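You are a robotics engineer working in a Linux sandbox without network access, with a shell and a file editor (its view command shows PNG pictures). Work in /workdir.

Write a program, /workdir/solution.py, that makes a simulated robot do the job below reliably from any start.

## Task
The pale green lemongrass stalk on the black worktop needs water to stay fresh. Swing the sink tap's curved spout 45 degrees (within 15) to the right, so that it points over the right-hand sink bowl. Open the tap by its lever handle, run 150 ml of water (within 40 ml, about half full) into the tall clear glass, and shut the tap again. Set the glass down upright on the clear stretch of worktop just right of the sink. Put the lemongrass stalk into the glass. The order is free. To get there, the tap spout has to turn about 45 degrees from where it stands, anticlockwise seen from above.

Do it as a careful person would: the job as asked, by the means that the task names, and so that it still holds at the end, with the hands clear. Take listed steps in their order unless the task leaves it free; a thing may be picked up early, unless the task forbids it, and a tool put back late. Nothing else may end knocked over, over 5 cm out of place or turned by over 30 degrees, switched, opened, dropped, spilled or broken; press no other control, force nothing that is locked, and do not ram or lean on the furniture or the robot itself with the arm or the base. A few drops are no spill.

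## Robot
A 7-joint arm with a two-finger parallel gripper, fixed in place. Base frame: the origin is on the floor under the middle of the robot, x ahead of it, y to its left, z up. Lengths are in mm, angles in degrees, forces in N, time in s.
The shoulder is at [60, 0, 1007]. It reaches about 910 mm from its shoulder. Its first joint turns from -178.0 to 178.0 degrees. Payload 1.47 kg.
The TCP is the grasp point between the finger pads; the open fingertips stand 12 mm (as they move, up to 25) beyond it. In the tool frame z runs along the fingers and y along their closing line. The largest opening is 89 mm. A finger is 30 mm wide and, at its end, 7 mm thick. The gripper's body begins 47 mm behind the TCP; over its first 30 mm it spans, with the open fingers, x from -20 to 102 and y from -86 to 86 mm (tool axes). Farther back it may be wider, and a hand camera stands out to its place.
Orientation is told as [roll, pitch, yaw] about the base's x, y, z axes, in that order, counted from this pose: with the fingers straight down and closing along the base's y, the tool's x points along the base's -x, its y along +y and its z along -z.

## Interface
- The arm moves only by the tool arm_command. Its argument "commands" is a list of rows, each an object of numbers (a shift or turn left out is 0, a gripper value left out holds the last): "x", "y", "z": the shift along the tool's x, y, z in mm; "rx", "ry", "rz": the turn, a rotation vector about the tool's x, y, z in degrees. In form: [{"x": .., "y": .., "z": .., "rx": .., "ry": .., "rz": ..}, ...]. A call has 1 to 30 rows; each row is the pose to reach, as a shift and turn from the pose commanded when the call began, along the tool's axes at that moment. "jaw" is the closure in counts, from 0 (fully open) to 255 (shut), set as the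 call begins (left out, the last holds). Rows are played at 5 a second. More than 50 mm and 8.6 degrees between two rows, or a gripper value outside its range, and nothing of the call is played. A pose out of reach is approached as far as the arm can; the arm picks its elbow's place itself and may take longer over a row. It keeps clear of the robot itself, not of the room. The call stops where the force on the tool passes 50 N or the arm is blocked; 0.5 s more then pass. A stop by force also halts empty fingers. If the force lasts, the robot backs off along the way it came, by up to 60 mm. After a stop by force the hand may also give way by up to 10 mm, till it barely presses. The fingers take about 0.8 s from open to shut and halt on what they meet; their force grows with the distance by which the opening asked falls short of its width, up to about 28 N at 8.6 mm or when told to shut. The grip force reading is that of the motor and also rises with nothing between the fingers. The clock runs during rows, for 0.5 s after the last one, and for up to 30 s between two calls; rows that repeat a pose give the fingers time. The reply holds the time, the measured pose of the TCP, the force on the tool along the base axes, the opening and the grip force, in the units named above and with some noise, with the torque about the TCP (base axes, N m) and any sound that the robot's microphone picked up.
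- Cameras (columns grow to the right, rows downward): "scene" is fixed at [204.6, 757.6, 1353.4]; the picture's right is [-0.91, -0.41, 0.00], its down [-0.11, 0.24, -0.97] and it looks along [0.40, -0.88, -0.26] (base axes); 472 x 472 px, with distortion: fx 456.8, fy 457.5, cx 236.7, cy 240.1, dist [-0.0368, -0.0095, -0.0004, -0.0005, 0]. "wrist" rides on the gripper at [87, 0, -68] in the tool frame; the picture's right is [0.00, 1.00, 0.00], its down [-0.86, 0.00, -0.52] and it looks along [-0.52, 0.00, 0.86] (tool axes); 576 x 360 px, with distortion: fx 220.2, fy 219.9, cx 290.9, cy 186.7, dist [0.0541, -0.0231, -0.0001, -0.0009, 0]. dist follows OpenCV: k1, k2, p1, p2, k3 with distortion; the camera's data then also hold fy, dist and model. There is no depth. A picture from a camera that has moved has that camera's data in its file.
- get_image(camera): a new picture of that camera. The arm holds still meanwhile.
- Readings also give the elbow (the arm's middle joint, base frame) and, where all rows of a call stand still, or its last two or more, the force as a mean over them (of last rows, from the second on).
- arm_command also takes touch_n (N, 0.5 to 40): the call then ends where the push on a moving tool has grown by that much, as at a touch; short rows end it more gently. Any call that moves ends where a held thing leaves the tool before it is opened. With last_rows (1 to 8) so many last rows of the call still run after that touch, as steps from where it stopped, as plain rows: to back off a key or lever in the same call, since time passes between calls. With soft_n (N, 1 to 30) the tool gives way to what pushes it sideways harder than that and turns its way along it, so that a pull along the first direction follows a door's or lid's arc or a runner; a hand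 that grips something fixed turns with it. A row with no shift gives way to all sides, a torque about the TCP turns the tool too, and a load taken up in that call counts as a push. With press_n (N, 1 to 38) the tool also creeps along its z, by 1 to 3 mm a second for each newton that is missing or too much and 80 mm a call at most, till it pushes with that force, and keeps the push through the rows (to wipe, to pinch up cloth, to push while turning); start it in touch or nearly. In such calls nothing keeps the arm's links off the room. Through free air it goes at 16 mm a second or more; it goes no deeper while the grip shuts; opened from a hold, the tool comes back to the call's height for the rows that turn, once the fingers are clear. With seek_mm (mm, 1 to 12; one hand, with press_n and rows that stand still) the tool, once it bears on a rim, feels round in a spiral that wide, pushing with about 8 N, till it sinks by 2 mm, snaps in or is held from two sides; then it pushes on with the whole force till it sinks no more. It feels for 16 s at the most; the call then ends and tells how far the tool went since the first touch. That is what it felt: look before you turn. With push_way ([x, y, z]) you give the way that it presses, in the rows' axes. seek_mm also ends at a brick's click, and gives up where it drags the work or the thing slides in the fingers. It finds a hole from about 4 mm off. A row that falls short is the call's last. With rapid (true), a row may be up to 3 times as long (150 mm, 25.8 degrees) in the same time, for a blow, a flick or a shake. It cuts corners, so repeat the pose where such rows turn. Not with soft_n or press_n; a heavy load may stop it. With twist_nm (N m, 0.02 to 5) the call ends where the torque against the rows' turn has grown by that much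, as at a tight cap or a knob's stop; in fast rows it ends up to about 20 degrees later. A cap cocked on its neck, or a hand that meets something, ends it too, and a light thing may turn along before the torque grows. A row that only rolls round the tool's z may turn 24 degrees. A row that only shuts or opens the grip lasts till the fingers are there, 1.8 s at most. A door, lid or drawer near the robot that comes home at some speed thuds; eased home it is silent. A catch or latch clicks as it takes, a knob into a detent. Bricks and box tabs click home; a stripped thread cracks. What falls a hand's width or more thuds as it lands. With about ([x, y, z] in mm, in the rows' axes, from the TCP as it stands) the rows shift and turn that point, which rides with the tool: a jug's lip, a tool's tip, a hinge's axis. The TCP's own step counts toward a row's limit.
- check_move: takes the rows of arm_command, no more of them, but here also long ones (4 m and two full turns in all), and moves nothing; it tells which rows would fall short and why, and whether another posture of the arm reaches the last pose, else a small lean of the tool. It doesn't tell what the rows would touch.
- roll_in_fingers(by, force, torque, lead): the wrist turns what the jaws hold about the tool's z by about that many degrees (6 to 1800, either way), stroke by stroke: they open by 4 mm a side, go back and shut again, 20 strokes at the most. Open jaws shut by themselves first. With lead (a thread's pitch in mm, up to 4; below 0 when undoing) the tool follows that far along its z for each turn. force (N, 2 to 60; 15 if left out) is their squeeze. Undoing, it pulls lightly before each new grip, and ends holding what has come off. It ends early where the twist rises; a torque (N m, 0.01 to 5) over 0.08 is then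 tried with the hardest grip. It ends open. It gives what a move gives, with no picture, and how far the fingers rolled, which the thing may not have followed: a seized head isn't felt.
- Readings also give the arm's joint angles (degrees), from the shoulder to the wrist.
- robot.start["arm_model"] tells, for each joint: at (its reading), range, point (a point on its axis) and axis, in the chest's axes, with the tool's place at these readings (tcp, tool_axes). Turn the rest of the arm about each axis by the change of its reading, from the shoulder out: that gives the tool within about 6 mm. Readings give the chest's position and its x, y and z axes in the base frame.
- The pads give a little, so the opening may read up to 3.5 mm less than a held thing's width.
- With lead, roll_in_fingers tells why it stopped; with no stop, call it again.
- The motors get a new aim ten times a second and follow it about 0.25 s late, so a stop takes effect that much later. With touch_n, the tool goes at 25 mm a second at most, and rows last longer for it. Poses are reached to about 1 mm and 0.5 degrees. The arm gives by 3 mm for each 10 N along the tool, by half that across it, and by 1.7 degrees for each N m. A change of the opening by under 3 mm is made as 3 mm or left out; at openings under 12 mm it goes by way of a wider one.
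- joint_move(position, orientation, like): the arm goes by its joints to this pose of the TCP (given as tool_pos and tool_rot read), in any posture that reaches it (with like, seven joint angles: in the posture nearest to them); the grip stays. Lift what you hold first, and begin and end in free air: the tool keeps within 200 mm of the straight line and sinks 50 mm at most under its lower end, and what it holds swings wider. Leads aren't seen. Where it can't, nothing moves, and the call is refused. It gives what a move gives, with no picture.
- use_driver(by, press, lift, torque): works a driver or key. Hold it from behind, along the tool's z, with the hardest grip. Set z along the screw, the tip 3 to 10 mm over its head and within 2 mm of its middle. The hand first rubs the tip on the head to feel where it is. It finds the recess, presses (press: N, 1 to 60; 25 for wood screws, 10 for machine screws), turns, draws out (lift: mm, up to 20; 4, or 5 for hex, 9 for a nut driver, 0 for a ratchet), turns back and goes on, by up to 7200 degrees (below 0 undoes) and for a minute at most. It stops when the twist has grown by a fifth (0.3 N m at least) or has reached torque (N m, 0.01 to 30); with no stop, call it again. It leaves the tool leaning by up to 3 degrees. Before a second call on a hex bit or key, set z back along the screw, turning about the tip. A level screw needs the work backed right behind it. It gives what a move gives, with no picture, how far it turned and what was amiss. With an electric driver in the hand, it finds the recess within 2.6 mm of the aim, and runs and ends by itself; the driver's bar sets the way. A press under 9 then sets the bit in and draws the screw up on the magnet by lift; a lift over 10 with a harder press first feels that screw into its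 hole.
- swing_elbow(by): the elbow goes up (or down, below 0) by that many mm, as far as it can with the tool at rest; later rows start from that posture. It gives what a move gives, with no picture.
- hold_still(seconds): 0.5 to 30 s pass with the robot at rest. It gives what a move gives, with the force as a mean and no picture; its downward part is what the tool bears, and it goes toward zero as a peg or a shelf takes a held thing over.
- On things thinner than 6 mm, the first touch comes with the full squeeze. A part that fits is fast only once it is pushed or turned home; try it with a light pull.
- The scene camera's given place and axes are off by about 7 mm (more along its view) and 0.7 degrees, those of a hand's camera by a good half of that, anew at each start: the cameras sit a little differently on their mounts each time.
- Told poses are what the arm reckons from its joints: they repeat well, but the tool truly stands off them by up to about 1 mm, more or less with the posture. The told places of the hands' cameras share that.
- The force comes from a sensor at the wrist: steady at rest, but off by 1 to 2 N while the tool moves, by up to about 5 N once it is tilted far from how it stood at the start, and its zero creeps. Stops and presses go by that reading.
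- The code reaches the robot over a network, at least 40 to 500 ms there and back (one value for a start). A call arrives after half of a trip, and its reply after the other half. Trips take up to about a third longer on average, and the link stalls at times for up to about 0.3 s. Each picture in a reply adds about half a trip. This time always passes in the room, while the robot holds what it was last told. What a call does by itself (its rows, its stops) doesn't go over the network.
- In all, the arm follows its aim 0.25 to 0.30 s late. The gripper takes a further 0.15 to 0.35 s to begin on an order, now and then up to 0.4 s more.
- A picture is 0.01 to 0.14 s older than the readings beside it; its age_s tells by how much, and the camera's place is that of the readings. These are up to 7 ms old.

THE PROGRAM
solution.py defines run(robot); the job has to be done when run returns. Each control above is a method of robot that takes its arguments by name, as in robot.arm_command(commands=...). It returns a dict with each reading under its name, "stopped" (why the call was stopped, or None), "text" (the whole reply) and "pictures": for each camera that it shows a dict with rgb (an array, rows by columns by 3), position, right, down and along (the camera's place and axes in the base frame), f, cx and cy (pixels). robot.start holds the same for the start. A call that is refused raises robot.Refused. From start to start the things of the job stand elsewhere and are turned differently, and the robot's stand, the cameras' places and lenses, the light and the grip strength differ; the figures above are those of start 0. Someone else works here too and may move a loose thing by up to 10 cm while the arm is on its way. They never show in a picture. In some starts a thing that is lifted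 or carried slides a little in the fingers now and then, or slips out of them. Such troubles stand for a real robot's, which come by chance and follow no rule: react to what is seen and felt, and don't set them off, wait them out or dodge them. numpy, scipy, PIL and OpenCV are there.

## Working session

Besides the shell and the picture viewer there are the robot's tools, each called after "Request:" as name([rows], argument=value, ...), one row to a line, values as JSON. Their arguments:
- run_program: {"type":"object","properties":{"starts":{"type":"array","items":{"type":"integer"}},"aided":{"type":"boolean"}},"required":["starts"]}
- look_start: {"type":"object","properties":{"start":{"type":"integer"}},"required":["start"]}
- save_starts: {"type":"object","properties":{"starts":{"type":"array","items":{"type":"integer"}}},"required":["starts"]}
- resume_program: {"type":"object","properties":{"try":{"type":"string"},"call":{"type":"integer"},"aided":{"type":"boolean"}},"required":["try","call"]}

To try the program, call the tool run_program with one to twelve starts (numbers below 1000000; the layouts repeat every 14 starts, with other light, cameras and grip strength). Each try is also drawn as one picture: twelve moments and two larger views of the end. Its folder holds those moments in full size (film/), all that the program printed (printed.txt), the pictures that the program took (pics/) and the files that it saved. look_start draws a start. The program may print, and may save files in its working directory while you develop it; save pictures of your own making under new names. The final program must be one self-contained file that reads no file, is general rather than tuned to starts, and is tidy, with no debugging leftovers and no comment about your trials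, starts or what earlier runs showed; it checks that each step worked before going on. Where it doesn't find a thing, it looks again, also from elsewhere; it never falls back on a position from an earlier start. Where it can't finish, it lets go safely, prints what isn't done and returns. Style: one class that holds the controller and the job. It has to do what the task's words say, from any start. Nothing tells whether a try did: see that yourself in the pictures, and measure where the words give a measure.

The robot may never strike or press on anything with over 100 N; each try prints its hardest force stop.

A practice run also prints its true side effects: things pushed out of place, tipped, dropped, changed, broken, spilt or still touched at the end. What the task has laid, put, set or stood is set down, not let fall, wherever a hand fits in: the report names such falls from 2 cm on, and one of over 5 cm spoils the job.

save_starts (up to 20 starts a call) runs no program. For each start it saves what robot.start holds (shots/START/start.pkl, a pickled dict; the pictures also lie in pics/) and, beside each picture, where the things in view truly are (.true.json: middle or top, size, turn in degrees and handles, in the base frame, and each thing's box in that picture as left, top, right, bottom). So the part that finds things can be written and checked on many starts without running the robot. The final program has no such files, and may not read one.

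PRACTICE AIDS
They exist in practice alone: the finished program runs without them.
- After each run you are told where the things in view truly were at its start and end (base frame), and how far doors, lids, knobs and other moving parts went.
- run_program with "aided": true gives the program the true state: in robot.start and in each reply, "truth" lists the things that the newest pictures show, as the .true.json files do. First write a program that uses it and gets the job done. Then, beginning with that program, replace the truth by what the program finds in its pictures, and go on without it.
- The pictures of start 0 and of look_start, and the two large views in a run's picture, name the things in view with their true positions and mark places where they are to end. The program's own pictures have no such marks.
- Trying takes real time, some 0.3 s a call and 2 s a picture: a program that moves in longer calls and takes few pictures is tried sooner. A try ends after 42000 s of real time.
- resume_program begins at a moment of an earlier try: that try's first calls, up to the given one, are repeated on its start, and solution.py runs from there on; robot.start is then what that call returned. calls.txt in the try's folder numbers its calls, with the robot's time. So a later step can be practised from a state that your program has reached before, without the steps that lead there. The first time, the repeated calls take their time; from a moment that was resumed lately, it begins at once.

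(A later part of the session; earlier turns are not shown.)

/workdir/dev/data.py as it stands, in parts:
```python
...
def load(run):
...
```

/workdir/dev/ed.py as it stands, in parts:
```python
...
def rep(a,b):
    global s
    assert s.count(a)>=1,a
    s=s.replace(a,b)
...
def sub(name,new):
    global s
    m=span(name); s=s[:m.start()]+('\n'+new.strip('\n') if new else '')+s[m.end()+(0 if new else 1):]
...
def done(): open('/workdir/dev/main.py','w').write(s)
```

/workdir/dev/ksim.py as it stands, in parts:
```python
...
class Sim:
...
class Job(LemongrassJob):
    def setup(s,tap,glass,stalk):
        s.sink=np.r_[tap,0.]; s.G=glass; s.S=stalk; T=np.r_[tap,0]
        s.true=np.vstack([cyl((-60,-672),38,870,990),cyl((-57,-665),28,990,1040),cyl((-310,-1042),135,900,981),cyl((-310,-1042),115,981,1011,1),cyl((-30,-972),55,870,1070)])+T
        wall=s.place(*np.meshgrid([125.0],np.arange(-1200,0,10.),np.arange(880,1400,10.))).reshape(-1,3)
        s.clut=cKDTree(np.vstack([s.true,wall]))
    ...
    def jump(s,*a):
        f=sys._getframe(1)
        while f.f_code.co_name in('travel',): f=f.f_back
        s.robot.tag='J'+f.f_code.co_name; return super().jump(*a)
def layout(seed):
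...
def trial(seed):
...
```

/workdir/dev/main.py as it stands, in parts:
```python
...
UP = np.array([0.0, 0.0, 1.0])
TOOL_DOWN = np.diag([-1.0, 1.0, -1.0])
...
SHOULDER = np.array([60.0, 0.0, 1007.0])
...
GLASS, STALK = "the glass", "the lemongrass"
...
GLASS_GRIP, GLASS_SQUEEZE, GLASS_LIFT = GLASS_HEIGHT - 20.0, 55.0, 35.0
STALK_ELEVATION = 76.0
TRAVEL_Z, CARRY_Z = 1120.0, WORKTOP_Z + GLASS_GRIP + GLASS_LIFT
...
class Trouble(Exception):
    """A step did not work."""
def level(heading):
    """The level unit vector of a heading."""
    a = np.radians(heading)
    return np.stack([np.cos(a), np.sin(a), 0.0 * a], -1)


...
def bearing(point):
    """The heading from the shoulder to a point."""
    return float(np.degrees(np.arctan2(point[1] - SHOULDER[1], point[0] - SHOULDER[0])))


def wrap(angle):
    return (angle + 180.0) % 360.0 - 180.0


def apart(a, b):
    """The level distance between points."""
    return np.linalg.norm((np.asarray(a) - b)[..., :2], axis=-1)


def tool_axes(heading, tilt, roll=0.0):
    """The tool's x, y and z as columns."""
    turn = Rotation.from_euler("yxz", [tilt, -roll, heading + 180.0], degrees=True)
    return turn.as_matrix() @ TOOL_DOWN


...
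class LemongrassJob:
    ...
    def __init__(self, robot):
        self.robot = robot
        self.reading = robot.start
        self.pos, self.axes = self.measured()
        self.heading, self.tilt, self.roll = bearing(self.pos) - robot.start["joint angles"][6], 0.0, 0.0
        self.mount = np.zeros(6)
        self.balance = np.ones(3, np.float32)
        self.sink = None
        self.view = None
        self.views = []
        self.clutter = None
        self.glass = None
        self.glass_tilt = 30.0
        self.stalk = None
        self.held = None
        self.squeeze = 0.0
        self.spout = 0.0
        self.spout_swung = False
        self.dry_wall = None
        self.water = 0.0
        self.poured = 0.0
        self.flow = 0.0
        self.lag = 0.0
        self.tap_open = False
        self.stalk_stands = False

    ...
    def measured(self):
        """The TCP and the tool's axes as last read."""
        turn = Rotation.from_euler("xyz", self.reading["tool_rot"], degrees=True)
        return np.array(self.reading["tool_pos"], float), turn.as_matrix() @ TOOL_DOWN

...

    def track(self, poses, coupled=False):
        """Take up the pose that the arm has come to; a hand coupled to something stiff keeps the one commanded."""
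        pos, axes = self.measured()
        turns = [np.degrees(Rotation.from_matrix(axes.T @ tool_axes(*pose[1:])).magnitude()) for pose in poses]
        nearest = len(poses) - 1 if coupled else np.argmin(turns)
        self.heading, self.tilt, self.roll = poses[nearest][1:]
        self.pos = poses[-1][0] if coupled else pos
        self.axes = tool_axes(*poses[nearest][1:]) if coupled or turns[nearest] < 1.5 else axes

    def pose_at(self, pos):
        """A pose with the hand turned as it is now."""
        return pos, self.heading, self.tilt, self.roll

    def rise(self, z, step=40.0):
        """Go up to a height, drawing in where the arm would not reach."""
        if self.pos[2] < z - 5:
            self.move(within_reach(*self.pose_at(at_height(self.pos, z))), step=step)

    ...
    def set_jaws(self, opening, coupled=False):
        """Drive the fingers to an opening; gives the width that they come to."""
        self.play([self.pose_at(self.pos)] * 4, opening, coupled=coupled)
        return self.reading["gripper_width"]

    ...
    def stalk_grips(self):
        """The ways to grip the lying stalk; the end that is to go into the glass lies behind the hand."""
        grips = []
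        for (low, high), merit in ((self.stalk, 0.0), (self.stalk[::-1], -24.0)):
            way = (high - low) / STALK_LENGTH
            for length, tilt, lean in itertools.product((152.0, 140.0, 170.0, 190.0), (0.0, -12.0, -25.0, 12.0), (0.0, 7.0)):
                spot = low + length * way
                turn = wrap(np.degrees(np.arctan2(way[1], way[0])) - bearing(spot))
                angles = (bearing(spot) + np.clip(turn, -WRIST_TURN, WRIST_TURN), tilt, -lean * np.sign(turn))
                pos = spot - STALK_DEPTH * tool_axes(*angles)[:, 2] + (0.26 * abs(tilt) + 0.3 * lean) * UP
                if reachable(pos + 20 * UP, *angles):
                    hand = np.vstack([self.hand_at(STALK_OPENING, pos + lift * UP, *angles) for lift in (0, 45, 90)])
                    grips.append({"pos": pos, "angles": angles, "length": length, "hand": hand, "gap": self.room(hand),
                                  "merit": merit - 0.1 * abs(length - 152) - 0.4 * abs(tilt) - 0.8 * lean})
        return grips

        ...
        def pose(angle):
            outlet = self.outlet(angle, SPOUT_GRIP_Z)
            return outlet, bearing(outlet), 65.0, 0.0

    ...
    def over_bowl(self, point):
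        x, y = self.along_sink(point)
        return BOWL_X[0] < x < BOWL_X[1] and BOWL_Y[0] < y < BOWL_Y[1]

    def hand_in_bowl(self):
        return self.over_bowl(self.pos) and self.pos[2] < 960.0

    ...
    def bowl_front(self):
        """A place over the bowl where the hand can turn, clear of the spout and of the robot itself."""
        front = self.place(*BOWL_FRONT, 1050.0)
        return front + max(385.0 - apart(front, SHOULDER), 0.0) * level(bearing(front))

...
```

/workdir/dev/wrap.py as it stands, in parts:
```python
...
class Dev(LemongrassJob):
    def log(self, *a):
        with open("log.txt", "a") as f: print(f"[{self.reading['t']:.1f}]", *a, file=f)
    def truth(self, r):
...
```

```bash
cd /workdir && sed -n 780,1125p dev/main.py
```

```text
                self.spout = float(np.degrees(np.arctan2(-y, -x)))
            self.grip("the spout", SPOUT_WIDTH)
            self.spout_swung = True
        finally:
            self.release(OPEN)
            self.move(self.pos - 110 * self.axes[:, 2])

    def pull_lever(self, rest, *angles):
        """Command the hand round the lever's arc and count the water that has run; gives the lever's angle."""
        clock, toward = self.reading["t"], -level(self.sink[2])
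        arc = [rest + LEVER_GRIP * (np.sin(a) * toward + (np.cos(a) - 1) * UP) for a in np.radians(angles)]
        self.play([self.pose_at(pos) for pos in arc], coupled=True)
        angle = np.degrees(np.arcsin((self.measured()[0] - rest) @ toward / LEVER_ARM))
        flow, spent = FLOW_PER_DEGREE * max(angle - LEVER_PLAY, 0.0), self.reading["t"] - clock
        self.poured += self.flow * (spent - SETTLED) + flow * SETTLED
        self.flow, self.lag = flow, spent - ROW * len(angles) - 0.5
        return angle

    def run_water(self, amount):
        """Take hold of the lever, let an amount of water run, and draw the hand back."""
        rod = self.place(0.0, LEVER_Y, LEVER_AXIS_Z + LEVER_GRIP)
        before, front = self.place(-235.0, LEVER_Y, 1030.0), self.bowl_front()
        self.leave_bowl()
        self.move(front, bearing(front))
        self.jump(before, self.sink[2] + 6.0, 75.0)
        try:
            self.move(rod - 45 * level(self.heading), opening=40.0)
            if self.move(rod, step=5.0, touch=8.0):
                raise Trouble("the hand met something on its way to the lever")
            self.grip("the lever", LEVER_WIDTH)
            self.work_lever(amount)
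        finally:
            self.release(40.0)
            self.move(before)

    def work_lever(self, amount):
        """Pull the held lever, wait for an amount of water by the flow at its angle, and push it shut."""
        rest, goal, asked, angle = self.pos, self.poured + amount, LEVER_GOAL + 6.0, LEVER_GOAL
        self.tap_open = True
        try:
            angle = self.pull_lever(rest, asked / 2, asked)
            while angle < LEVER_GOAL - 3:
                if asked > LEVER_GOAL + 18:
                    raise Trouble("the lever does not open")
                asked += min(LEVER_GOAL - angle, 6.0)
                angle = self.pull_lever(rest, asked, asked)
            while goal - self.poured > 4 * self.flow > 0:
                self.pull_lever(rest, *[asked] * 5)
            wait = round(((goal - self.poured) / max(self.flow, 10.0) - self.lag - 0.55) / ROW)
            angle = self.pull_lever(rest, *[asked] * max(wait, 0), asked / 2, 0.8 * (angle - asked))
        finally:
            for push in 0.8 * (LEVER_GOAL - asked) - np.arange(0.0, 6.0):
                if angle < 0.8:
                    break
                angle = self.pull_lever(rest, push)
            self.tap_open = angle > 1.5
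            self.pull_lever(rest, 0.0)
        if self.tap_open:
            raise Trouble("the tap does not shut")

    # ------------------------------------------------------------------ the glass

    def over_bowl(self, point):
        x, y = self.along_sink(point)
        return BOWL_X[0] < x < BOWL_X[1] and BOWL_Y[0] < y < BOWL_Y[1]

    def hand_in_bowl(self):
        return self.over_bowl(self.pos) and self.pos[2] < 960.0

    def glass_under_outlet(self):
        return self.glass is not None and apart(self.glass, self.outlet(self.spout, BOWL_Z)) < 19

    def glass_on_stretch(self):
        if self.glass is None or self.held == GLASS:
            return False
        return bool((np.abs(np.subtract(self.along_sink(self.glass), STRETCH_MIDDLE)) < STRETCH_HALF).all())

    def bowl_front(self):
        """A place over the bowl where the hand can turn, clear of the spout and of the robot itself."""
        front = self.place(*BOWL_FRONT, 1050.0)
        return front + max(385.0 - apart(front, SHOULDER), 0.0) * level(bearing(front))

    def enter_bowl(self, pos):
        """Go down into the bowl short of the spout, and on to a place in it."""
        opening = None if self.held else OPEN
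        if not self.hand_in_bowl():
            if not self.held:
                if self.along_sink(self.pos)[1] < SINK_Y[0]:
                    self.rise(TRAVEL_Z)
                self.jump(self.bowl_front(), bearing(self.bowl_front()), self.glass_tilt)
            entry = self.place(*BOWL_ENTRY, self.pos[2] if self.held else 1000.0)
            self.move(entry, self.sink[2] + BOWL_HEADING, step=25.0, opening=opening)
            self.move(at_height(entry, 890.0), step=25.0)
        self.move(pos, step=25.0, opening=opening)

    def leave_bowl(self, z=1000.0):
        if self.hand_in_bowl():
            self.move(self.place(*BOWL_ENTRY, 890.0), step=25.0)
            self.move(self.place(*BOWL_ENTRY, z), step=25.0)

    def look_at_glass(self):
        """Look at the glass from above it; gives how far it is from where it was thought to be."""
        known, self.glass = self.glass, self.find_glass([self.look()], self.glass, 130)
        if self.glass is None:
            raise Trouble("the glass is not where it was")
        return apart(known, self.glass)

    def hover_over_glass(self):
        """Bring the open hand over the glass, wherever it stands, till a look shows it right below."""
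        if self.glass is None:
            self.locate_glass()
        for _ in range(4):
            hover = self.glass + (GLASS_GRIP + 70) * UP
            if self.over_bowl(self.glass):
                x, y = self.along_sink(self.glass)
                if not (BOWL_X[0] + 120 < x < BOWL_X[1] - 60 and BOWL_Y[0] + 110 < y < BOWL_Y[1] - 50):
                    raise Trouble("the glass stands too close to the bowl's wall")
                self.enter_bowl(hover)
            else:
                hold = self.plan_glass_grip(self.glass, [30.0, 40.0, 50.0])
                if hold is None:
                    raise Trouble("the glass is out of reach")
                _, heading, self.glass_tilt = hold
                self.travel(hover, heading, self.glass_tilt, OPEN)
            if self.look_at_glass() < 10:
                return
        raise Trouble("the glass does not stay put")

    def grip_glass(self):
        """From above the glass, look once more, go down round its rim and grip it."""
        self.move(self.glass + (GLASS_GRIP + 45) * UP)
        if self.look_at_glass() > 4:
            raise Trouble("the glass has moved")
        if self.move(self.glass + GLASS_GRIP * UP, step=4.0, touch=4.0):
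            raise Trouble("the fingers met the glass's rim")
        self.held = self.grip(GLASS, 2 * GLASS_RADIUS, GLASS_SQUEEZE)

    def stand_glass(self, foot):
        """From above a place, lower the glass till it stands, let go, and see that it is there."""
        grip = foot + GLASS_GRIP * UP
        if np.linalg.norm(grip + GLASS_LIFT * UP - self.pos) > 3:
            self.move(grip + GLASS_LIFT * UP, step=15.0)
        self.glass = foot
        if not self.move(grip - 12 * UP, step=2.0, touch=2.5):
            raise Trouble("the glass found nothing to stand on")
        self.release(OPEN)
        self.move(grip + 70 * UP, step=20.0)
        self.look_at_glass()

    def stand_glass_in_bowl(self):
        self.enter_bowl(self.under_outlet(BOWL_Z + GLASS_GRIP + GLASS_LIFT))
        self.stand_glass(self.under_outlet(BOWL_Z))

    def put_glass_under_spout(self):
        """From above the glass, take it and stand it under the outlet."""
        stops = [] if self.hand_in_bowl() else self.plan_carry(self.glass, self.heading)[1:-1]
        self.grip_glass()
        self.rise(self.pos[2] + GLASS_LIFT, step=15.0)
        for stop in stops:
            self.move(*stop, step=25.0)
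        self.stand_glass_in_bowl()
        if not self.glass_under_outlet():
            raise Trouble("the glass is not under the outlet")

    def fill_glass(self):
        """Run the water that the glass lacks, and look at its level."""
        self.hover_over_glass()
        if self.poured:
            self.water = self.water_seen(self.view)
        if self.water < WATER_LEAST:
            if not self.glass_under_outlet():
                self.put_glass_under_spout()
            if not self.poured:
                self.dry_wall = self.wall_colours(self.view)
            self.run_water(WATER_GOAL - self.water)
            self.hover_over_glass()
            self.water = self.water_seen(self.view)

    def set_glass_on_worktop(self):
        """Carry the glass to a place on the clear stretch that the stalk leaves free."""
        if self.stalk is None:
            self.locate_stalk()
        self.hover_over_glass()
        heading, foot = self.plan_stand()
        stops = self.plan_carry(foot, heading)[-2::-1] if self.hand_in_bowl() else [(at_height(foot, CARRY_Z), heading)]
        self.grip_glass()
        self.rise(self.pos[2] + GLASS_LIFT, step=15.0)
        self.leave_bowl(CARRY_Z)
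        for stop in stops:
            self.move(*stop, step=25.0)
        stalk = self.find_stalk(self.look(), foot, 240)
        if stalk is not None and apart(np.linspace(*stalk, 23), foot).min() < GLASS_RADIUS + 15:
            self.stalk = stalk
            raise Trouble("the lemongrass lies where the glass was to stand")
        self.stand_glass(foot)

    # ------------------------------------------------------------------ the stalk

    def take_stalk(self):
        """Pick the stalk up; gives the grip that holds it."""
        for attempt in range(5):
            grip, score = self.plan_stalk_grip(self.stalk_grips(), self.glass)
            if grip is None or score < -60:
                raise Trouble("the lemongrass lies where the hand cannot get at it")
            pos, (heading, tilt, roll) = grip["pos"], grip["angles"]
            hover = within_reach(pos + 90 * UP, heading, tilt)
            if attempt and apart(hover, self.pos) < 25 and abs(heading - self.heading) < 10:
                break
            self.travel(hover, heading, tilt, 60.0)
            self.stalk = self.find_stalk(self.look(), self.stalk.mean(0), 240)
            if self.stalk is None:
                raise Trouble("the lemongrass is not where it was")
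        else:
            raise Trouble("the lemongrass does not stay put")
        self.move(pos + 20 * UP, heading, tilt, roll, opening=STALK_OPENING)
        touched = self.move(pos - 8 * UP, step=1.5, touch=2.0)
        if touched and self.pos[2] > pos[2] + 3:
            raise Trouble("the fingers came down on something")
        height = self.pos[2] + 2.0 if touched else pos[2]
        self.move(at_height(pos, height + 4))
        self.move(at_height(pos, height))
        self.held = self.grip(STALK, STALK_WIDTH, STALK_SQUEEZE)
        self.stalk = None
        self.rise(940.0, step=20.0)
        self.rise(1040.0, step=25.0)
        self.move(within_reach(at_height(self.pos, 1080.0), heading, 0.0), heading, 0.0, 0.0)
        return grip

    def place_stalk(self):
        """Pick the stalk up, stand it in the glass, and see that it is there."""
        if self.stalk is None:
            self.locate_stalk()
        if not self.stalk_stands:
            self.stand_stalk_in_glass(self.take_stalk())
            self.locate_stalk()

    def stand_stalk_in_glass(self, grip):
        """Turn the held stalk nearly upright, lower it into the glass till it touches the floor, and let go."""
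        tilt = STALK_ELEVATION + grip["angles"][1]
        lean = np.radians(90.0 - STALK_ELEVATION)

        def hand_for(heading, height, back=0.0):
            """The hand's place with the stalk's end at a height over the glass's floor, and back from its middle."""
            upward = np.sin(lean) * level(heading) + np.cos(lean) * UP
            tip = self.glass + (GLASS_FLOOR + height) * UP - back * level(heading)
            return tip + grip["length"] * upward - STALK_DEPTH * tool_axes(heading, tilt)[:, 2]

        def merit(turn):
            heading = bearing(self.glass) + turn
            return min(self.room(self.hand_at(50.0, hand_for(heading, 0.0, 14.0), heading, tilt)), 35.0) - 0.1 * abs(turn)

        stands = [self.glass - 90 * level(bearing(self.glass)) + side * level(bearing(self.glass) + 90) for side in (-70, 70)]
        stand = min(stands, key=lambda pos: apart(pos, self.place(*STRETCH_MIDDLE, 0.0)))
        self.move(within_reach(at_height(stand, 1090.0), 0.0, 0.0), bearing(stand))
        self.move(at_height(stand, 1050.0 + 0.7 * grip["length"]), tilt=40.0)
        self.look_at_glass()
        if not self.glass_on_stretch():
            raise Trouble("the glass is no longer on the clear stretch")
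        heading = bearing(self.glass) + max(np.arange(-30.0, 31.0, 15.0), key=merit)
        self.jump(at_height(self.glass - 50 * level(bearing(self.glass)), self.pos[2]), bearing(self.glass), 40.0)
        self.move(hand_for(bearing(self.glass), 160.0), bearing(self.glass), tilt)
        self.move(hand_for(heading, 140.0), heading, step=25.0)
        self.look()
        end = hand_for(heading, 0.0, 14.0)
        if self.move(hand_for(heading, 25.0, 14.0), step=5.0, touch=2.5):
            raise Trouble("the lemongrass met the glass")
        if not self.move(end - 12 * UP, step=1.5, touch=1.5) or self.pos[2] < end[2] - 9:
            raise Trouble("the lemongrass did not meet the glass's floor")
        self.depth = self.pos[2] - end[2]
        self.release(50.0)
        self.move(self.pos - 50 * self.axes[:, 2], step=20.0)
        self.move(self.pos + 110 * UP, bearing(self.glass))
        self.move(self.pos + 20 * UP, tilt=40.0)

    def lay_stalk_down(self):
        """Lay the held stalk on the freest part of the stretch."""
        def room(spot):
            line = spot + np.outer(np.linspace(-170, 90, 14), level(bearing(spot)))
            inside = min(self.along_sink(line)[0].min() - WORKTOP_FRONT, SINK_Y[0] - self.along_sink(line)[1].max())
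            points = np.vstack([line, self.hand_at(STALK_OPENING, spot + STALK_DEPTH * UP, bearing(spot), 0.0)])
            return min(self.room(points, self.glass), inside + 40) * reachable(spot + 40 * UP, bearing(spot), 0.0)

        spot = max(plane(self.place(*STRETCH_MIDDLE, 0.0), 140, 20.0, WORKTOP_Z + STALK_WIDTH / 2).reshape(-1, 3), key=room)
        self.rise(1200.0 if self.tilt > 20 else 1080.0, step=20.0)
        self.move(self.pos, bearing(self.pos))
        self.move(within_reach(at_height(spot, 1200.0), 0.0, 0.0), bearing(spot), 0.0, 0.0)
        self.move(spot + 70 * UP)
        self.move(spot + 10 * UP, step=2.0, touch=2.0)
        self.release(STALK_OPENING)

    # ------------------------------------------------------------------ the job

    def let_go(self):
        """Put down what is held, and lift the hand into free air."""
        if self.held == GLASS and self.over_bowl(self.pos):
            self.rise(BOWL_Z + GLASS_GRIP + GLASS_LIFT, step=15.0)
            self.stand_glass_in_bowl()
        elif self.held == GLASS:
            heading, foot = self.plan_stand()
            self.rise(CARRY_Z, step=15.0)
            self.move(at_height(foot, CARRY_Z), heading, step=25.0)
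            self.stand_glass(foot)
        elif self.held == STALK:
            self.lay_stalk_down()
        if self.sink is not None:
            self.rise((BOWL_Z if self.hand_in_bowl() else WORKTOP_Z) + GLASS_GRIP + 70, step=20.0)

    def steps_left(self):
        """The steps that are still to do, as (what is wanting, the method that does it)."""
        steps = ((self.clutter is not None, "the sink and the worktop are not surveyed", self.survey),
                 (self.spout_swung, "the spout is not swung", self.swing_spout),
                 (self.water >= WATER_LEAST, "the glass is not filled", self.fill_glass),
                 (self.glass_on_stretch() and self.water, "the glass is not set down", self.set_glass_on_worktop),
                 (self.stalk_stands, "the lemongrass is not in the glass", self.place_stalk))
        return [step[1:] for step in steps if not step[0]]

    def attempt(self, step):
        """Run a step; tells whether it went through."""
        try:
            step()
        except (Trouble, self.robot.Refused) as trouble:
            print(f"{step.__name__}: {trouble}")
            return False
        return True

    def run(self):
        tries = collections.Counter()
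        while self.steps_left() and not self.tap_open:
            wanting, step = self.steps_left()[0]
            tries[wanting] += 1
            if tries[wanting] > TRIES:
                break
            if not self.attempt(step) and not any(self.attempt(self.let_go) for _ in range(3)):
                break
        wanting = [name for name, _ in self.steps_left()] + (["the tap is not shut"] if self.tap_open else [])
        if wanting and self.sink is not None:
            self.attempt(self.leave_bowl)
        print("Not done: " + "; ".join(wanting) if wanting else "Done.")


def run(robot):
    LemongrassJob(robot).run()
```

```bash
cd /workdir && cat dev/wrap.py dev/mk.sh dev/ed.py && cat dev/ksim.py
```

```text
# ---- development wrapper
np.set_printoptions(precision=1, suppress=True, linewidth=200)
class Dev(LemongrassJob):
    def log(self, *a):
        with open("log.txt", "a") as f: print(f"[{self.reading['t']:.1f}]", *a, file=f)
    def truth(self, r):
        self.T = getattr(self, "T", {})
        for t in r.get("truth", []):
            n = t["name"]
            if n == "worktop beside the sink": continue
            key = [t.get("now"), ] if "now" in t else [t.get("centre"), t.get("yaw"), t.get("tilt")]
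            if self.held and {GLASS: "tall glass", STALK: "lemongrass stalk"}[self.held] == n:
                p, A = self.measured(); self.log("   HELD", n, (np.array(t["centre"]) - p) @ A, key[1:], "tool tilt %.1f" % np.degrees(np.arccos(min(1, -A[2, 2]))))
            elif self.T.get(n, (None, None))[1] != key: self.log("   TRUE", n, *key)
            self.T[n] = (t, key)
    def look(self):
        r = self.robot.get_image(camera="wrist"); self.truth(r)
        self.view = self.picture(r["pictures"]["wrist"]); return self.view
    def check_reply(self, touch=None):
        self.truth(self.reading); return super().check_reply(touch)
    def play(self, poses, opening=None, touch=None, coupled=False):
        try: return super().play(poses, opening, touch, coupled)
        finally:
            r = self.reading; import sys
            f = sys._getframe(1); names = []
            while f and len(names) < 1:
                if f.f_code.co_name not in ("move", "<genexpr>", "travel", "set_jaws", "wrapped"): names.append(f"{f.f_code.co_name}:{f.f_lineno}")
                f = f.f_back
            extra = [l[:300] for l in r["text"].split("\n") if l.split(":")[0] not in ("t","tool_pos","tool_rot","contact_force","ft_torque","gripper_width","grasp_force","joint angles","elbow","chest position","chest axes","mean force","joints allow a turn about the tool's z of")]
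            self.log(names[0], len(poses), np.array(r["tool_pos"]), f"h{self.heading:.0f} t{self.tilt:.0f}", "e%.1f" % np.linalg.norm(r["tool_pos"] - poses[-1][0]), "F", r["contact_force"], "w", r["gripper_width"], r["grasp_force"], "j", np.round(r["joint angles"]).astype(int), extra or "")
    def jump(self, pos, heading, tilt):
        super().jump(pos, heading, tilt); r = self.reading
        self.log("jump", np.array(r["tool_pos"]), f"h{self.heading:.0f} t{self.tilt:.0f}", "e%.1f" % np.linalg.norm(r["tool_pos"] - pos), "j", np.round(r["joint angles"]).astype(int))
    def find_glass(self, views, near, spread):
        g = super().find_glass(views, near, spread); self.log("GLASS", g, "%.2f" % self.score); return g
    def find_stalk(self, view, near, spread):
        e = super().find_stalk(view, near, spread)
        self.log("STALK", None if e is None else (e.mean(0), round(float(np.degrees(np.arctan2(*(e[1] - e[0])[1::-1])))), float(self.taper), round(self.length))); return e
    def stalk_in_glass(self, view):
        r = super().stalk_in_glass(view); self.log("STOOD %.2f" % self.stood); return r
    def pull_lever(self, rest, *a):
        an = super().pull_lever(rest, *a); self.log("LEVER asked %.1f got %.1f poured %.0f lag %.2f" % (a[-1], an, self.poured, self.lag)); return an
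    def water_seen(self, view):
        w = super().water_seen(view); self.log("WATER %.0f" % w); return w
    def set_glass_on_worktop(self):
        super().set_glass_on_worktop()
        c = self.wall_colours(self.view); c += 2 * (c - c.mean(-1, keepdims=True))
        st = np.median(np.linalg.norm(ndimage.gaussian_filter(c, (2, 2, 0), order=(1, 0, 0)), axis=-1), axis=1); k = 24 + st[24:-8].argmax()
        self.top = np.pi * (WALL_RADII[:k] ** 2).sum() / 1000; self.log("WATER on worktop %.0f" % self.top)
    def attempt(self, step):
        self.log("STEP", step.__name__); r = super().attempt(step)
        if not r: self.log("STEP FAILED", step.__name__)
        return r
def run(robot):
    job = Dev(robot); job.truth(robot.start)
    try: job.run()
    except Exception as e:
        import traceback; job.log(traceback.format_exc()); print("FAILED", repr(e))
    print("water %.0f top %.0f poured %.0f depth %.1f" % (job.water, getattr(job, "top", -1), job.poured, getattr(job, "depth", 99)), "t", job.reading["t"])
cd /workdir && cat dev/main.py dev/wrap.py > solution.py && python3 -c "import solution"
import re
s=open('/workdir/dev/main.py').read()
def rep(a,b):
    global s
    assert s.count(a)>=1,a
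    s=s.replace(a,b)
def span(name):
    m=re.search(r'\n    (@staticmethod\n    )?def %s\(.*?(?=\n\n    (def |@|# ---)|\n\n\ndef )'%name,s,re.S); assert m,name
    return m
def sub(name,new):
    global s
    m=span(name); s=s[:m.start()]+('\n'+new.strip('\n') if new else '')+s[m.end()+(0 if new else 1):]
def after(name,new):
    global s
    m=span(name); s=s[:m.end()]+'\n\n'+new.strip('\n')+s[m.end():]
def done(): open('/workdir/dev/main.py','w').write(s)
"""kinematic stand-in for the robot, to check postures, reach and clearances on random layouts"""
import sys,pickle,json
exec(open('/workdir/dev/main.py').read())
from scipy.spatial.transform import Rotation as Rot
src=open('/workdir/dev/base.py').read(); exec(src[src.index('class Arm'):src.index('def jaw')])
np.set_printoptions(precision=0,suppress=True,linewidth=170)
class Refused(Exception): pass
def cyl(c,r,z0,z1,fill=False):
    rs=np.arange(r,0,-10.) if fill else [r]
    return np.array([[c[0]+q*np.cos(a),c[1]+q*np.sin(a),z] for q in rs for a in np.arange(0,6.28,10/q) for z in (np.r_[np.arange(z0,z1,10.),z1] if q==r else [z1])])
class Sim:
    Refused=Refused
    def __init__(s,i,tap):
        s.start=pickle.load(open(f'/workdir/shots/{i}/start.pkl','rb')); s.a=Arm(s.start); s.q=np.array(s.start['joint angles']); s.p,s.R=s.a.fk(s.q)[:2]
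        s.w=88.8; s.t=0; s.trace=[]; s.tag=''; s.tap=tap; s.block=None
    def step(s,q,p,R,like=None,n=2):
        for k in range(n):
            t,Rq,P,A=s.a.fk(q); e=np.r_[(p-t)/1000,Rot.from_matrix(R@Rq.T).as_rotvec()]
            J=np.vstack([np.cross(A,t-P).T/1000,A.T]); Ji=J.T@np.linalg.inv(J@J.T+(1e-5 if like is None else 1e-3*(k<n-15)+1e-5)*np.eye(6)); dq=Ji@e
            if like is not None and k<n-15: dq+=(np.eye(7)-Ji@J)@np.radians(like-q)*.3
            dq*=min(1,.3/(np.abs(dq).max()+1e-9)); q=np.clip(q+np.degrees(dq),s.a.lim[:,0],s.a.lim[:,1])
        return q
    def reply(s,stopped=None):
        t,R,P,A=s.a.fk(s.q); err=np.linalg.norm(t-s.p)
        if err>3: s.p=t
        return dict(t=s.t,tool_pos=t,tool_rot=Rot.from_matrix(R@TOOL_DOWN.T).as_euler('xyz',degrees=True),gripper_width=s.w,stopped=stopped,text='out of reach' if err>3 else '',**{'joint angles':s.q.copy(),'mean force':[0,0,0]})
    def rec(s): s.trace.append((s.tag,s.q.copy(),s.w,*s.a.fk(s.q)[:3]))
    def arm_command(s,commands,jaw=None,touch_n=None):
        assert 1<=len(commands)<=30
        if jaw is not None: s.w=max(88.8-jaw/2.85,s.block or 0)
        p0,R0=s.p,s.R; s.t+=.6+.2*len(commands); last=np.zeros(6)
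        for k,c in enumerate(commands):
            v=np.array([c[n] for n in('x','y','z','rx','ry','rz')]); d=np.linalg.norm((v-last)[:3])
            assert d<=50 and np.degrees((Rot.from_rotvec(v[3:],degrees=True)*Rot.from_rotvec(last[3:],degrees=True).inv()).magnitude())<=8.6,(s.tag,v,last)
            for f in ((.34,.67,1) if d>6 or np.abs(v-last)[3:].max()>1 else (1,)):
                u=last+f*(v-last); s.p,s.R=p0+R0@u[:3],R0@Rot.from_rotvec(u[3:],degrees=True).as_matrix(); s.q=s.step(s.q,s.p,s.R)
            last=v; s.rec()
            if touch_n and d<2.1 and k>=len(commands)-7: return s.reply('as was asked')
        return s.reply()
    def joint_move(s,position,orientation,like):
        s.p,s.R=np.array(position),Rot.from_euler('xyz',orientation,degrees=True).as_matrix()@TOOL_DOWN
        q0,q1=s.q,s.step(np.array(like),s.p,s.R,np.array(like),70); s.t+=3
        for f in np.linspace(0,1,12)[1:]: s.q=q0+f*(q1-q0); s.rec()
        return s.reply()
class Job(LemongrassJob):
    def setup(s,tap,glass,stalk):
        s.sink=np.r_[tap,0.]; s.G=glass; s.S=stalk; T=np.r_[tap,0]
        s.true=np.vstack([cyl((-60,-672),38,870,990),cyl((-57,-665),28,990,1040),cyl((-310,-1042),135,900,981),cyl((-310,-1042),115,981,1011,1),cyl((-30,-972),55,870,1070)])+T
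        wall=s.place(*np.meshgrid([125.0],np.arange(-1200,0,10.),np.arange(880,1400,10.))).reshape(-1,3)
        s.clut=cKDTree(np.vstack([s.true,wall]))
    def survey(s):
        s.jump(np.array(SINK_VIEWS[0][0]),*SINK_VIEWS[0][1:]); list(s.worktop_views()); s.glass=s.G; s.stalk=s.S; s.clutter=s.clut
    def look(s): return None
    def find_glass(s,views,near,spread): return near if spread<150 else s.G
    def find_stalk(s,view,near,spread): return s.S
    def stalk_in_glass(s,v): return hasattr(s,'depth')
    def wall_colours(s,v): return 0
    def water_seen(s,v): return 150.
    def stalk_shift(s,*a): return 0
    def stalk_pieces(s,*a): return np.empty((0,3))
    def weigh(s): s.n=getattr(s,'n',0)+1; return 2.2 if s.n==1 else 3.7
    def grip(s,name,width,opening=0.):
        s.robot.block=width; r=super().grip(name,width,opening); s.robot.block=None; return r
    def play(s,*a,**k):
        f=sys._getframe(1)
        while f.f_code.co_name in('move','<genexpr>','travel','set_jaws','play','jump','approach'): f=f.f_back
        s.robot.tag=f.f_code.co_name; return super().play(*a,**k)
    def jump(s,*a):
        f=sys._getframe(1)
        while f.f_code.co_name in('travel',): f=f.f_back
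        s.robot.tag='J'+f.f_code.co_name; return super().jump(*a)
def layout(seed):
    if seed<14:
        T={t['name']:t for t in json.load(open(f'/workdir/shots/{seed}/pics/000_scene.true.json'))['things']}
        tap=np.array(T['tap spout']['pivot'][:2]); g=at_height(T['tall glass']['centre'],870); c=at_height(T['lemongrass stalk']['centre'],876.5); u=level(T['lemongrass stalk']['yaw'])
        return tap,g,np.array([c-110*u,c+110*u])
    if seed>=1000:
        r=np.random.default_rng(seed); tap,g0,S0=layout(seed%14); T=np.r_[tap,0]
        while True:
            d=r.uniform(60,100)*level(r.uniform(0,360)); g,S=(g0+d,S0) if seed//14%3==0 else (g0,S0+d); L=np.linspace(*S,23)
            ok=apart(L,g).min()>50 and all(apart(L,T+[x,y,0]).min()>q+8 and apart(g,T+[x,y,0])>q+45 for x,y,q in((-310,-1042,125),(-60,-672,38),(-30,-972,55)))
            if ok and (L-T)[:,0].mean()>-500 and (L-T)[:,1].max()<-500 and (L-T)[:,1].mean()<-560 and -490<(g-T)[0] and (g-T)[1]<-578: return tap,g,S
    r=np.random.default_rng(seed); tap=np.array([810,262.])+r.choice([-50,0,50],2)
    while True:
        g=np.r_[tap+[r.uniform(-470,-140),r.uniform(-845,-585)],870]; c=np.r_[tap+[r.uniform(-490,-200),r.uniform(-860,-600)],876.5]; u=level(r.uniform(-180,180)); S=np.array([c-110*u,c+110*u]); L=np.linspace(*S,23)
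        if apart(L,g).min()>70 and apart(L,np.r_[tap+[-310,-1042],0]).min()>140 and apart(L,np.r_[tap+[-60,-672],0]).min()>55 and apart(g,SHOULDER)<790 and apart(c,SHOULDER)<730: return tap,g,S
def trial(seed):
    tap,g,S=layout(seed); rb=Sim(seed%14,tap); job=Job(rb); job.setup(tap,g,S); err=''
    import io,contextlib; buf=io.StringIO()
    try:
        with contextlib.redirect_stdout(buf): job.run()
    except Trouble as e: err=f'{rb.tag}: {e}'
    err+=buf.getvalue().replace('Done.\n','').replace('\n',' | ')
    tr=rb.trace[11:]; Q=np.array([t[1] for t in tr]); tree=cKDTree(job.true); out={}
    def worst(name,v): k=int(np.argmin(v)); out[name]=(round(float(v[k])),tr[k][0])
    worst('elbow',[t[5][3][2] for t in tr]); worst('j5',-np.abs(Q[:,4])); worst('j7',-np.abs(Q[:,6])); worst('j6',Q[:,5]); worst('j4',-Q[:,3])
    H=[t[3]+hand_points(t[2])@t[4].T for t in tr]
    worst('clut',[tree.query(h)[0].min() for h in H])
    worst('cab',[min(np.hypot(max(tap[0]-210-p[0],0),max(1470-p[2],0)) for p in (t[5][4],t[5][6],t[3]-260*t[4][:,2]))-55 for t in tr])
    def spout(a):
        u=-level(a); T=np.r_[tap,0]; th=np.linspace(0,np.pi,30)
        return np.vstack([T+190*u+np.outer(np.arange(1100,1137,8),UP),T+95*u+1137*UP+95*(np.outer(np.cos(th),u)+np.outer(np.sin(th),UP)),T+np.outer(np.arange(880,1137,8),UP)])
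    k0=min(k for k,t in enumerate(tr) if t[0]=='swing_spout') ; k1=max(k for k,t in enumerate(tr) if t[0]=='swing_spout'); t0,t1=cKDTree(spout(0)),cKDTree(spout(SPOUT_GOAL))
    worst('spout',[99 if k0<=k<k1 or tr[k][0] in('pull_lever',) else (t0 if k<k0 else t1).query(h)[0].min()-13 for k,h in enumerate(H)])
    return seed,err,out,getattr(job,'info','')
if __name__=='__main__':
    from multiprocessing import Pool
    R=Pool().map(trial,range(int(sys.argv[1]),int(sys.argv[2])))
    for r in R:
        if r[1]:
            tap,g,S=layout(r[0]); print('ERR',r[0],r[1][:110],'glass r',round(apart(g,SHOULDER)),'stalk r',apart(S,SHOULDER),S.mean(0)[:2]-tap)
    for k in R[0][2]: print(k,[(r[0],*r[2][k]) for r in sorted(R,key=lambda r:r[2][k][0])[:5]])
```

```bash
cd /workdir && python3 - <<'EOF'
exec(open('dev/ed.py').read())
sub('track','''
    def track(self, poses, coupled=False):
        """Take up the pose that the arm has come to; a hand coupled to something stiff keeps the one commanded."""
        self.pos, self.heading, self.tilt, self.roll = poses[-1]
        if not coupled:
            self.pos, axes = self.measured()
            turns = [np.degrees(Rotation.from_matrix(axes.T @ tool_axes(*pose[1:])).magnitude()) for pose in poses]
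            self.heading, self.tilt, self.roll = poses[np.argmin(turns)][1:]
            if min(turns) > 1.5:
                tilt, roll, heading = Rotation.from_matrix(axes @ TOOL_DOWN).as_euler("yxz", degrees=True)
                self.heading, self.tilt, self.roll = self.heading + wrap(heading - 180.0 - self.heading), tilt, -roll
        self.axes = tool_axes(self.heading, self.tilt, self.roll)
''')
done()
EOF
nproc; time timeout 570 python3 dev/ksim.py 1000 1252
```

```text
2
ERR 1044 place_stalk: the lemongrass lies where the hand cannot get at it | place_stalk: the lemongrass lies where the  glass r 571 stalk r [819. 715.] [-281. -897.]
ERR 1096 fill_glass: the glass is out of reach | fill_glass: the glass is out of reach | fill_glass: the glass is out o glass r 863 stalk r [436. 470.] [-451. -634.]
ERR 1118 place_stalk: the lemongrass lies where the hand cannot get at it | place_stalk: the lemongrass lies where the  glass r 769 stalk r [749. 752.] [-310. -844.]
ERR 1146 set_glass_on_worktop: a pose was out of reach | let_go: a pose was out of reach | let_go: a pose was out of re glass r 838 stalk r [678. 677.] [-358. -786.]
ERR 1180 set_glass_on_worktop: a pose was out of reach |  glass r 843 stalk r [436. 470.] [-451. -634.]
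ERR 1216 place_stalk: the lemongrass lies where the hand cannot get at it | place_stalk: the lemongrass lies where the  glass r 769 stalk r [739. 740.] [-322. -838.]
ERR 1224 set_glass_on_worktop: a pose was out of reach | let_go: a pose was out of reach |  glass r 849 stalk r [687. 488.] [-370. -758.]
ERR 1240 place_stalk: the lemongrass lies where the hand cannot get at it | place_stalk: the lemongrass lies where the  glass r 571 stalk r [811. 698.] [-259. -866.]
elbow [(1069, 1115, 'take_stalk'), (1146, 1126, 'grip'), (1027, 1128, 'take_stalk'), (1129, 1130, 'take_stalk'), (1005, 1131, 'take_stalk')]
j5 [(1180, -155, 'rise'), (1224, -154, 'enter_bowl'), (1146, -81, 'stand_glass'), (1002, -77, 'grip_glass'), (1016, -77, 'grip_glass')]
j7 [(1224, -175, 'enter_bowl'), (1025, -167, 'take_stalk'), (1039, -167, 'take_stalk'), (1165, -167, 'take_stalk'), (1193, -165, 'take_stalk')]
j6 [(1005, -72, 'stand_stalk_in_glass'), (1131, -72, 'stand_stalk_in_glass'), (1115, -68, 'stand_stalk_in_glass'), (1073, -66, 'stand_stalk_in_glass'), (1199, -66, 'stand_stalk_in_glass')]
j4 [(1146, -167, 'Jenter_bowl'), (1180, -163, 'Jenter_bowl'), (1224, -163, 'Jenter_bowl'), (1006, -159, 'Jrun_water'), (1020, -159, 'Jrun_water')]
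clut [(1012, 1, 'grip_glass'), (1104, 1, 'put_glass_under_spout'), (1056, 2, 'rise'), (1054, 10, 'grip_glass'), (1180, 10, 'grip_glass')]
cab [(1006, 55, 'Jhover_over_glass'), (1034, 55, 'Jhover_over_glass'), (1048, 55, 'Jhover_over_glass'), (1076, 55, 'Jhover_over_glass'), (1090, 55, 'Jhover_over_glass')]
spout [(1095, 13, 'Jhover_over_glass'), (1221, 14, 'Jhover_over_glass'), (1000, 16, 'run_water'), (1001, 16, 'run_water'), (1002, 16, 'run_water')]
real	3m59.607s
user	7m43.576s
sys	0m0.303s
```

```bash
cd /workdir && cat > dev/t5.py <<'EOF'
import sys
src=open('/workdir/dev/ksim.py').read().split("if __name__")[0]; exec(src)
for seed in map(int,sys.argv[1:]):
    tap,g,S=layout(seed); rb=Sim(seed%14,tap); job=Job(rb); job.setup(tap,g,S); job.stalk=S; job.clutter=job.clut
    print(seed,S[:,:2],apart(S,SHOULDER),'dir',wrap(np.degrees(np.arctan2(*(S[1]-S[0])[1::-1]))-bearing(S.mean(0))))
    gs=job.stalk_grips(); print(len(gs))
    for x in sorted(gs,key=lambda x:-x['gap'])[:5]: print('  ',np.array(x['angles']),x['length'],round(x['gap']),round(x['merit']))
EOF
python3 dev/t5.py 1044 1240 1118 1216
```

```text
1044 [[ 589. -625.]
 [ 370. -645.]] [819. 715.] dir -118.42623793515935
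12
   [-175.    0.    7.] 190.0 4 -9
   [-175.  -25.    0.] 152.0 4 -10
   [-175.  -25.    0.] 190.0 4 -14
   [-175.  -25.    0.] 170.0 3 -12
   [-175.  -25.    7.] 140.0 3 -17
1240 [[ 611. -595.]
 [ 392. -614.]] [811. 698.] dir -121.12971377748362
16
   [-175.  -25.    7.] 190.0 5 -19
   [-175.    0.    7.] 170.0 4 -7
   [-175.    0.    7.] 190.0 4 -9
   [-175.  -25.    0.] 190.0 4 -14
   [-175.  -25.    0.] 170.0 4 -12
1118 [[ 356. -688.]
 [ 544. -575.]] [749. 752.] dir 89.31241490369632
0
1216 [[ 344. -683.]
 [ 532. -570.]] [739. 740.] dir 89.89935472337982
0
```

```bash
cd /workdir && python3 - <<'EOF'
exec(open('dev/ed.py').read())
rep('(0.0, -12.0, -25.0, 12.0), (0.0, 7.0)):','(0.0, -12.0, -25.0, 12.0), (0.0, 7.0, 14.0)):')
rep('height = self.pos[2] + 2.0 if touched else pos[2]','height = self.pos[2] + 2.0 - 0.14 * abs(roll) if touched else pos[2]')
rep('''                    self.rise(TRAVEL_Z)
                self.jump(self.bowl_front(), bearing(self.bowl_front()), self.glass_tilt)''','''                    self.rise(TRAVEL_Z)
                self.glass_tilt = GLASS_TILTS[0]
                self.jump(self.bowl_front(), bearing(self.bowl_front()), self.glass_tilt)''')
rep('self.glass_tilt = 30.0','self.glass_tilt = GLASS_TILTS[0]')
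rep('[30.0, 40.0, 50.0])','GLASS_TILTS)')
rep('STALK_ELEVATION = 76.0','GLASS_TILTS, STALK_ELEVATION = (30.0, 40.0, 50.0), 76.0')
done()
EOF
python3 dev/t5.py 1044 1240 1118 1216; python3 - <<'EOF'
src=open('/workdir/dev/ksim.py').read().split("if __name__")[0]; exec(src)
for seed in (1044,1096,1118,1146,1180,1216,1224,1240,1012,1104,1056):
    r=trial(seed); print(seed,r[1][:150],r[2]['clut'],r[2]['j4'],r[2]['j5'],r[2]['spout'])
for seed in (1096,1012,1104,1056):
    tap,g,S=layout(seed); print(seed,g[:2]-tap,apart(g,SHOULDER))
EOF
```

```text
1044 [[ 589. -625.]
 [ 370. -645.]] [819. 715.] dir -118.42623793515935
27
   [-175.  -25.   14.] 170.0 5 -23
   [-175.    0.   14.] 152.0 5 -11
   [-175.    0.   14.] 140.0 5 -12
   [-175.    0.   14.] 170.0 5 -13
   [-175.  -12.   14.] 170.0 4 -18
1240 [[ 611. -595.]
 [ 392. -614.]] [811. 698.] dir -121.12971377748362
33
   [  5.  12. -14.] 170.0 27 -42
   [  5.  12. -14.] 152.0 15 -40
   [  5.  12. -14.] 140.0 9 -41
   [-175.  -25.    7.] 190.0 5 -19
   [-175.    0.   14.] 170.0 5 -13
1118 [[ 356. -688.]
 [ 544. -575.]] [749. 752.] dir 89.31241490369632
27
   [ 31.   0. -14.] 190.0 74 -15
   [ 31. -12. -14.] 170.0 68 -18
   [ 31.  12. -14.] 190.0 62 -20
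   [ 31.   0. -14.] 170.0 59 -13
   [ 31. -12. -14.] 152.0 55 -16
1216 [[ 344. -683.]
 [ 532. -570.]] [739. 740.] dir 89.89935472337982
32
   [ 31.   0. -14.] 190.0 76 -15
   [ 31. -12. -14.] 170.0 70 -18
   [ 31.  12. -14.] 190.0 65 -20
   [ 31.   0. -14.] 170.0 62 -13
   [ 31. -25. -14.] 170.0 61 -23
1044 place_stalk: the lemongrass lies where the hand cannot get at it | place_stalk: the lemongrass lies where the hand cannot get at it | place_stalk: the (125, 'stand_glass') (-152, 'run_water') (-77, 'grip_glass') (16, 'run_water')
1096 fill_glass: the glass is out of reach | fill_glass: the glass is out of reach | fill_glass: the glass is out of reach | fill_glass: the glass is out o (192, 'Jworktop_views') (-139, 'swing_spout') (-14, 'Jworktop_views') (57, 'Jswing_spout')
1118  (34, 'grip_glass') (-159, 'Jrun_water') (-74, 'grip_glass') (16, 'run_water')
1146  (21, 'grip_glass') (-161, 'run_water') (-81, 'stand_glass') (16, 'run_water')
1180  (10, 'grip_glass') (-163, 'run_water') (-68, 'grip_glass') (16, 'run_water')
1216  (34, 'grip_glass') (-159, 'Jrun_water') (-74, 'grip_glass') (16, 'run_water')
1224  (32, 'put_glass_under_spout') (-160, 'run_water') (-99, 'stand_glass') (16, 'run_water')
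1240  (26, 'take_stalk') (-152, 'run_water') (-77, 'grip_glass') (16, 'run_water')
1012  (1, 'grip_glass') (-151, 'run_water') (-68, 'grip_glass') (16, 'run_water')
1104  (1, 'put_glass_under_spout') (-159, 'Jrun_water') (-74, 'grip_glass') (16, 'run_water')
1056  (2, 'rise') (-152, 'run_water') (-68, 'grip_glass') (16, 'run_water')
1096 [-112. -894.] 863.0541866734463
1012 [-176. -904.] 824.4051039074827
1104 [-103. -761.] 810.8645384698541
1056 [ -89. -752.] 793.3928780918134
```

```bash
cd /workdir && python3 - <<'EOF'
import json
for i in range(14):
    T={t['name']:t for t in json.load(open(f'/workdir/shots/{i}/pics/000_scene.true.json'))['things']}
    print(i,T['tall glass']['centre'],T['lemongrass stalk']['centre'],T['lemongrass stalk']['yaw'],T['tap spout']['pivot'])
EOF
python3 - <<'EOF'
import pickle
for i in range(14):
    s=pickle.load(open(f'/workdir/shots/{i}/start.pkl','rb')); print(i,s['tool_pos'],s['joint angles'])
EOF
ls runs | tail -15
```

```text
0 [577.0, -453.0, 933.0] [335.0, -392.0, 877.0] 79.0 [810.0, 262.0, 962.0]
1 [529.0, -558.0, 933.0] [355.0, -410.0, 877.0] 98.0 [810.0, 212.0, 962.0]
2 [598.0, -375.0, 933.0] [393.0, -469.0, 877.0] 66.0 [860.0, 212.0, 962.0]
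3 [650.0, -381.0, 933.0] [447.0, -543.0, 877.0] 107.0 [810.0, 212.0, 962.0]
4 [620.0, -521.0, 933.0] [359.0, -322.0, 877.0] -128.0 [810.0, 312.0, 962.0]
5 [352.0, -625.0, 933.0] [518.0, -537.0, 877.0] -169.0 [810.0, 212.0, 962.0]
6 [651.0, -507.0, 933.0] [440.0, -446.0, 877.0] 155.0 [810.0, 312.0, 962.0]
7 [619.0, -337.0, 933.0] [413.0, -445.0, 877.0] 8.0 [860.0, 262.0, 962.0]
8 [450.0, -417.0, 933.0] [441.0, -588.0, 877.0] -175.0 [760.0, 262.0, 962.0]
9 [471.0, -415.0, 933.0] [327.0, -580.0, 877.0] -97.0 [810.0, 212.0, 962.0]
10 [536.0, -426.0, 933.0] [363.0, -639.0, 877.0] 172.0 [810.0, 212.0, 962.0]
11 [662.0, -395.0, 933.0] [425.0, -576.0, 877.0] 10.0 [810.0, 212.0, 962.0]
12 [594.0, -554.0, 933.0] [402.0, -574.0, 877.0] 31.0 [760.0, 212.0, 962.0]
13 [566.0, -563.0, 933.0] [478.0, -353.0, 878.0] -56.0 [810.0, 262.0, 962.0]
0 [371.1, -124.7, 1255.0] [-40.8, -16.6, 13.5, 84.2, 4.1, 111.9, 153.6]
1 [262.8, -183.7, 1294.3] [-34.2, -21.3, -4.7, 80.4, -1.9, 120.8, 140.4]
2 [390.7, -67.9, 1215.5] [-98.5, -42.4, 44.2, 92.4, 31.8, 116.9, 132.9]
3 [318.4, -35.6, 1270.4] [89.3, -49.0, -31.7, 85.3, -33.4, 134.0, -137.3]
4 [316.2, 261.6, 1215.9] [45.3, -14.6, 0.3, 90.5, 0.1, 104.1, -134.5]
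5 [418.3, -182.9, 1215.9] [-47.3, -8.2, 17.5, 83.7, 2.5, 104.0, 150.7]
6 [328.8, -184.7, 1258.1] [-34.0, -17.2, -0.3, 84.8, -0.1, 112.5, 145.7]
7 [305.8, 95.6, 1301.0] [69.0, -26.1, -24.9, 78.7, -13.0, 124.6, -141.1]
8 [361.9, -279.1, 1215.4] [-21.6, -6.3, -18.9, 81.9, -2.1, 104.1, 139.1]
9 [215.2, -237.2, 1270.7] [-54.3, -22.9, -1.5, 86.8, -0.6, 116.1, 123.9]
10 [320.1, -6.4, 1272.9] [91.5, -46.7, -32.1, 85.1, -31.6, 132.3, -134.2]
11 [388.0, 252.2, 1215.3] [37.7, -5.4, -0.2, 81.3, 0.0, 104.1, -142.4]
12 [320.4, -5.3, 1316.3] [91.0, -36.7, -34.9, 70.7, -29.9, 136.7, -140.9]
13 [291.7, -133.2, 1290.1] [-38.9, -22.9, 5.1, 82.5, 2.4, 120.5, 147.1]
018_start7
018_start8
018_start9
019_start16
019_start18
019_start19
019_start20
019_start21
019_start22
019_start23
019_start24
019_start25
019_start26
019_start27
019_start8
```

```bash
cd /workdir && cat > dev/fault.py <<'EOF'


# ---- fault injection
GL = {0:(577,-453),1:(529,-558),2:(598,-375),3:(650,-381),4:(620,-521),5:(352,-625),6:(651,-507),7:(619,-337),8:(450,-417),9:(471,-415),10:(536,-426),11:(662,-395),12:(594,-554),13:(566,-563)}
PLAN = {2:{"carry","short","stalk1"}, 5:{"full","bowlslip","stalk2"}, 12:{"tilt50","lean14"}, 7:{"stand","bowlslip0","lean14"}}
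class Fault(Dev):
    faults = set()
    def hit(self, name):
        if name in self.faults:
            self.faults.discard(name); self.log("FAULT", name); return True
    def enter_bowl(self, pos):
        if self.held and not self.hand_in_bowl() and self.hit("carry"): raise Trouble("injected")
        super().enter_bowl(pos)
    def leave_bowl(self, z=1000.0):
        if self.held and self.water and "full" not in self.faults and self.hit("bowlslip"):
            self.move(self.pos - 25 * UP, step=10.0); self.set_jaws(76.0); self.set_jaws(76.0); self.move(self.pos + 60 * UP); self.set_jaws(55.0)
        super().leave_bowl(z)
        if self.held and self.water and self.hit("full"): raise Trouble("injected")
    def stand_glass(self, foot):
        if not self.water and self.over_bowl(foot) and self.hit("bowlslip0"):
            self.move(foot + (GLASS_GRIP + 35) * UP + 30 * level(230.), step=10.0); self.move(self.pos - 28 * UP, step=10.0); self.set_jaws(76.0); self.set_jaws(76.0); self.move(self.pos + 60 * UP); self.set_jaws(55.0)
        if self.water and not self.over_bowl(foot) and self.hit("stand"): raise Trouble("injected")
        super().stand_glass(foot)
    def run_water(self, amount):
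        super().run_water(85.0 if self.hit("short") else amount)
    def look_at_glass(self):
        if self.held == STALK and self.hit("stalk1"): raise Trouble("injected")
        return super().look_at_glass()
    def move(self, *a, **k):
        if self.held == STALK and k.get("touch") == 1.5 and self.hit("stalk2"): raise Trouble("injected")
        return super().move(*a, **k)
    def plan_glass_grip(self, foot, tilts):
        return super().plan_glass_grip(foot, [50.0] if len(tilts) > 1 and "tilt50" in self.faults else tilts)
    def stalk_grips(self):
        g = super().stalk_grips()
        return [x for x in g if abs(x["angles"][2]) == 14] if "lean14" in self.faults else g
def run(robot):
    job = Fault(robot); job.truth(robot.start)
    c = [t["centre"] for t in robot.start["truth"] if t["name"] == "tall glass"][0]
    job.faults = set(PLAN[min(GL, key=lambda i: apart(np.array(GL[i]), np.array(c[:2])))])
    try: job.run()
    except Exception as e:
        import traceback; job.log(traceback.format_exc()); print("FAILED", repr(e))
    print("left", job.faults, "water %.0f top %.0f poured %.0f depth %.1f" % (job.water, getattr(job, "top", -1), job.poured, getattr(job, "depth", 99)), "t", job.reading["t"])
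EOF
cat dev/main.py dev/wrap.py dev/fault.py > solution.py && python3 -c "import solution"
```

```text
(no output)
```

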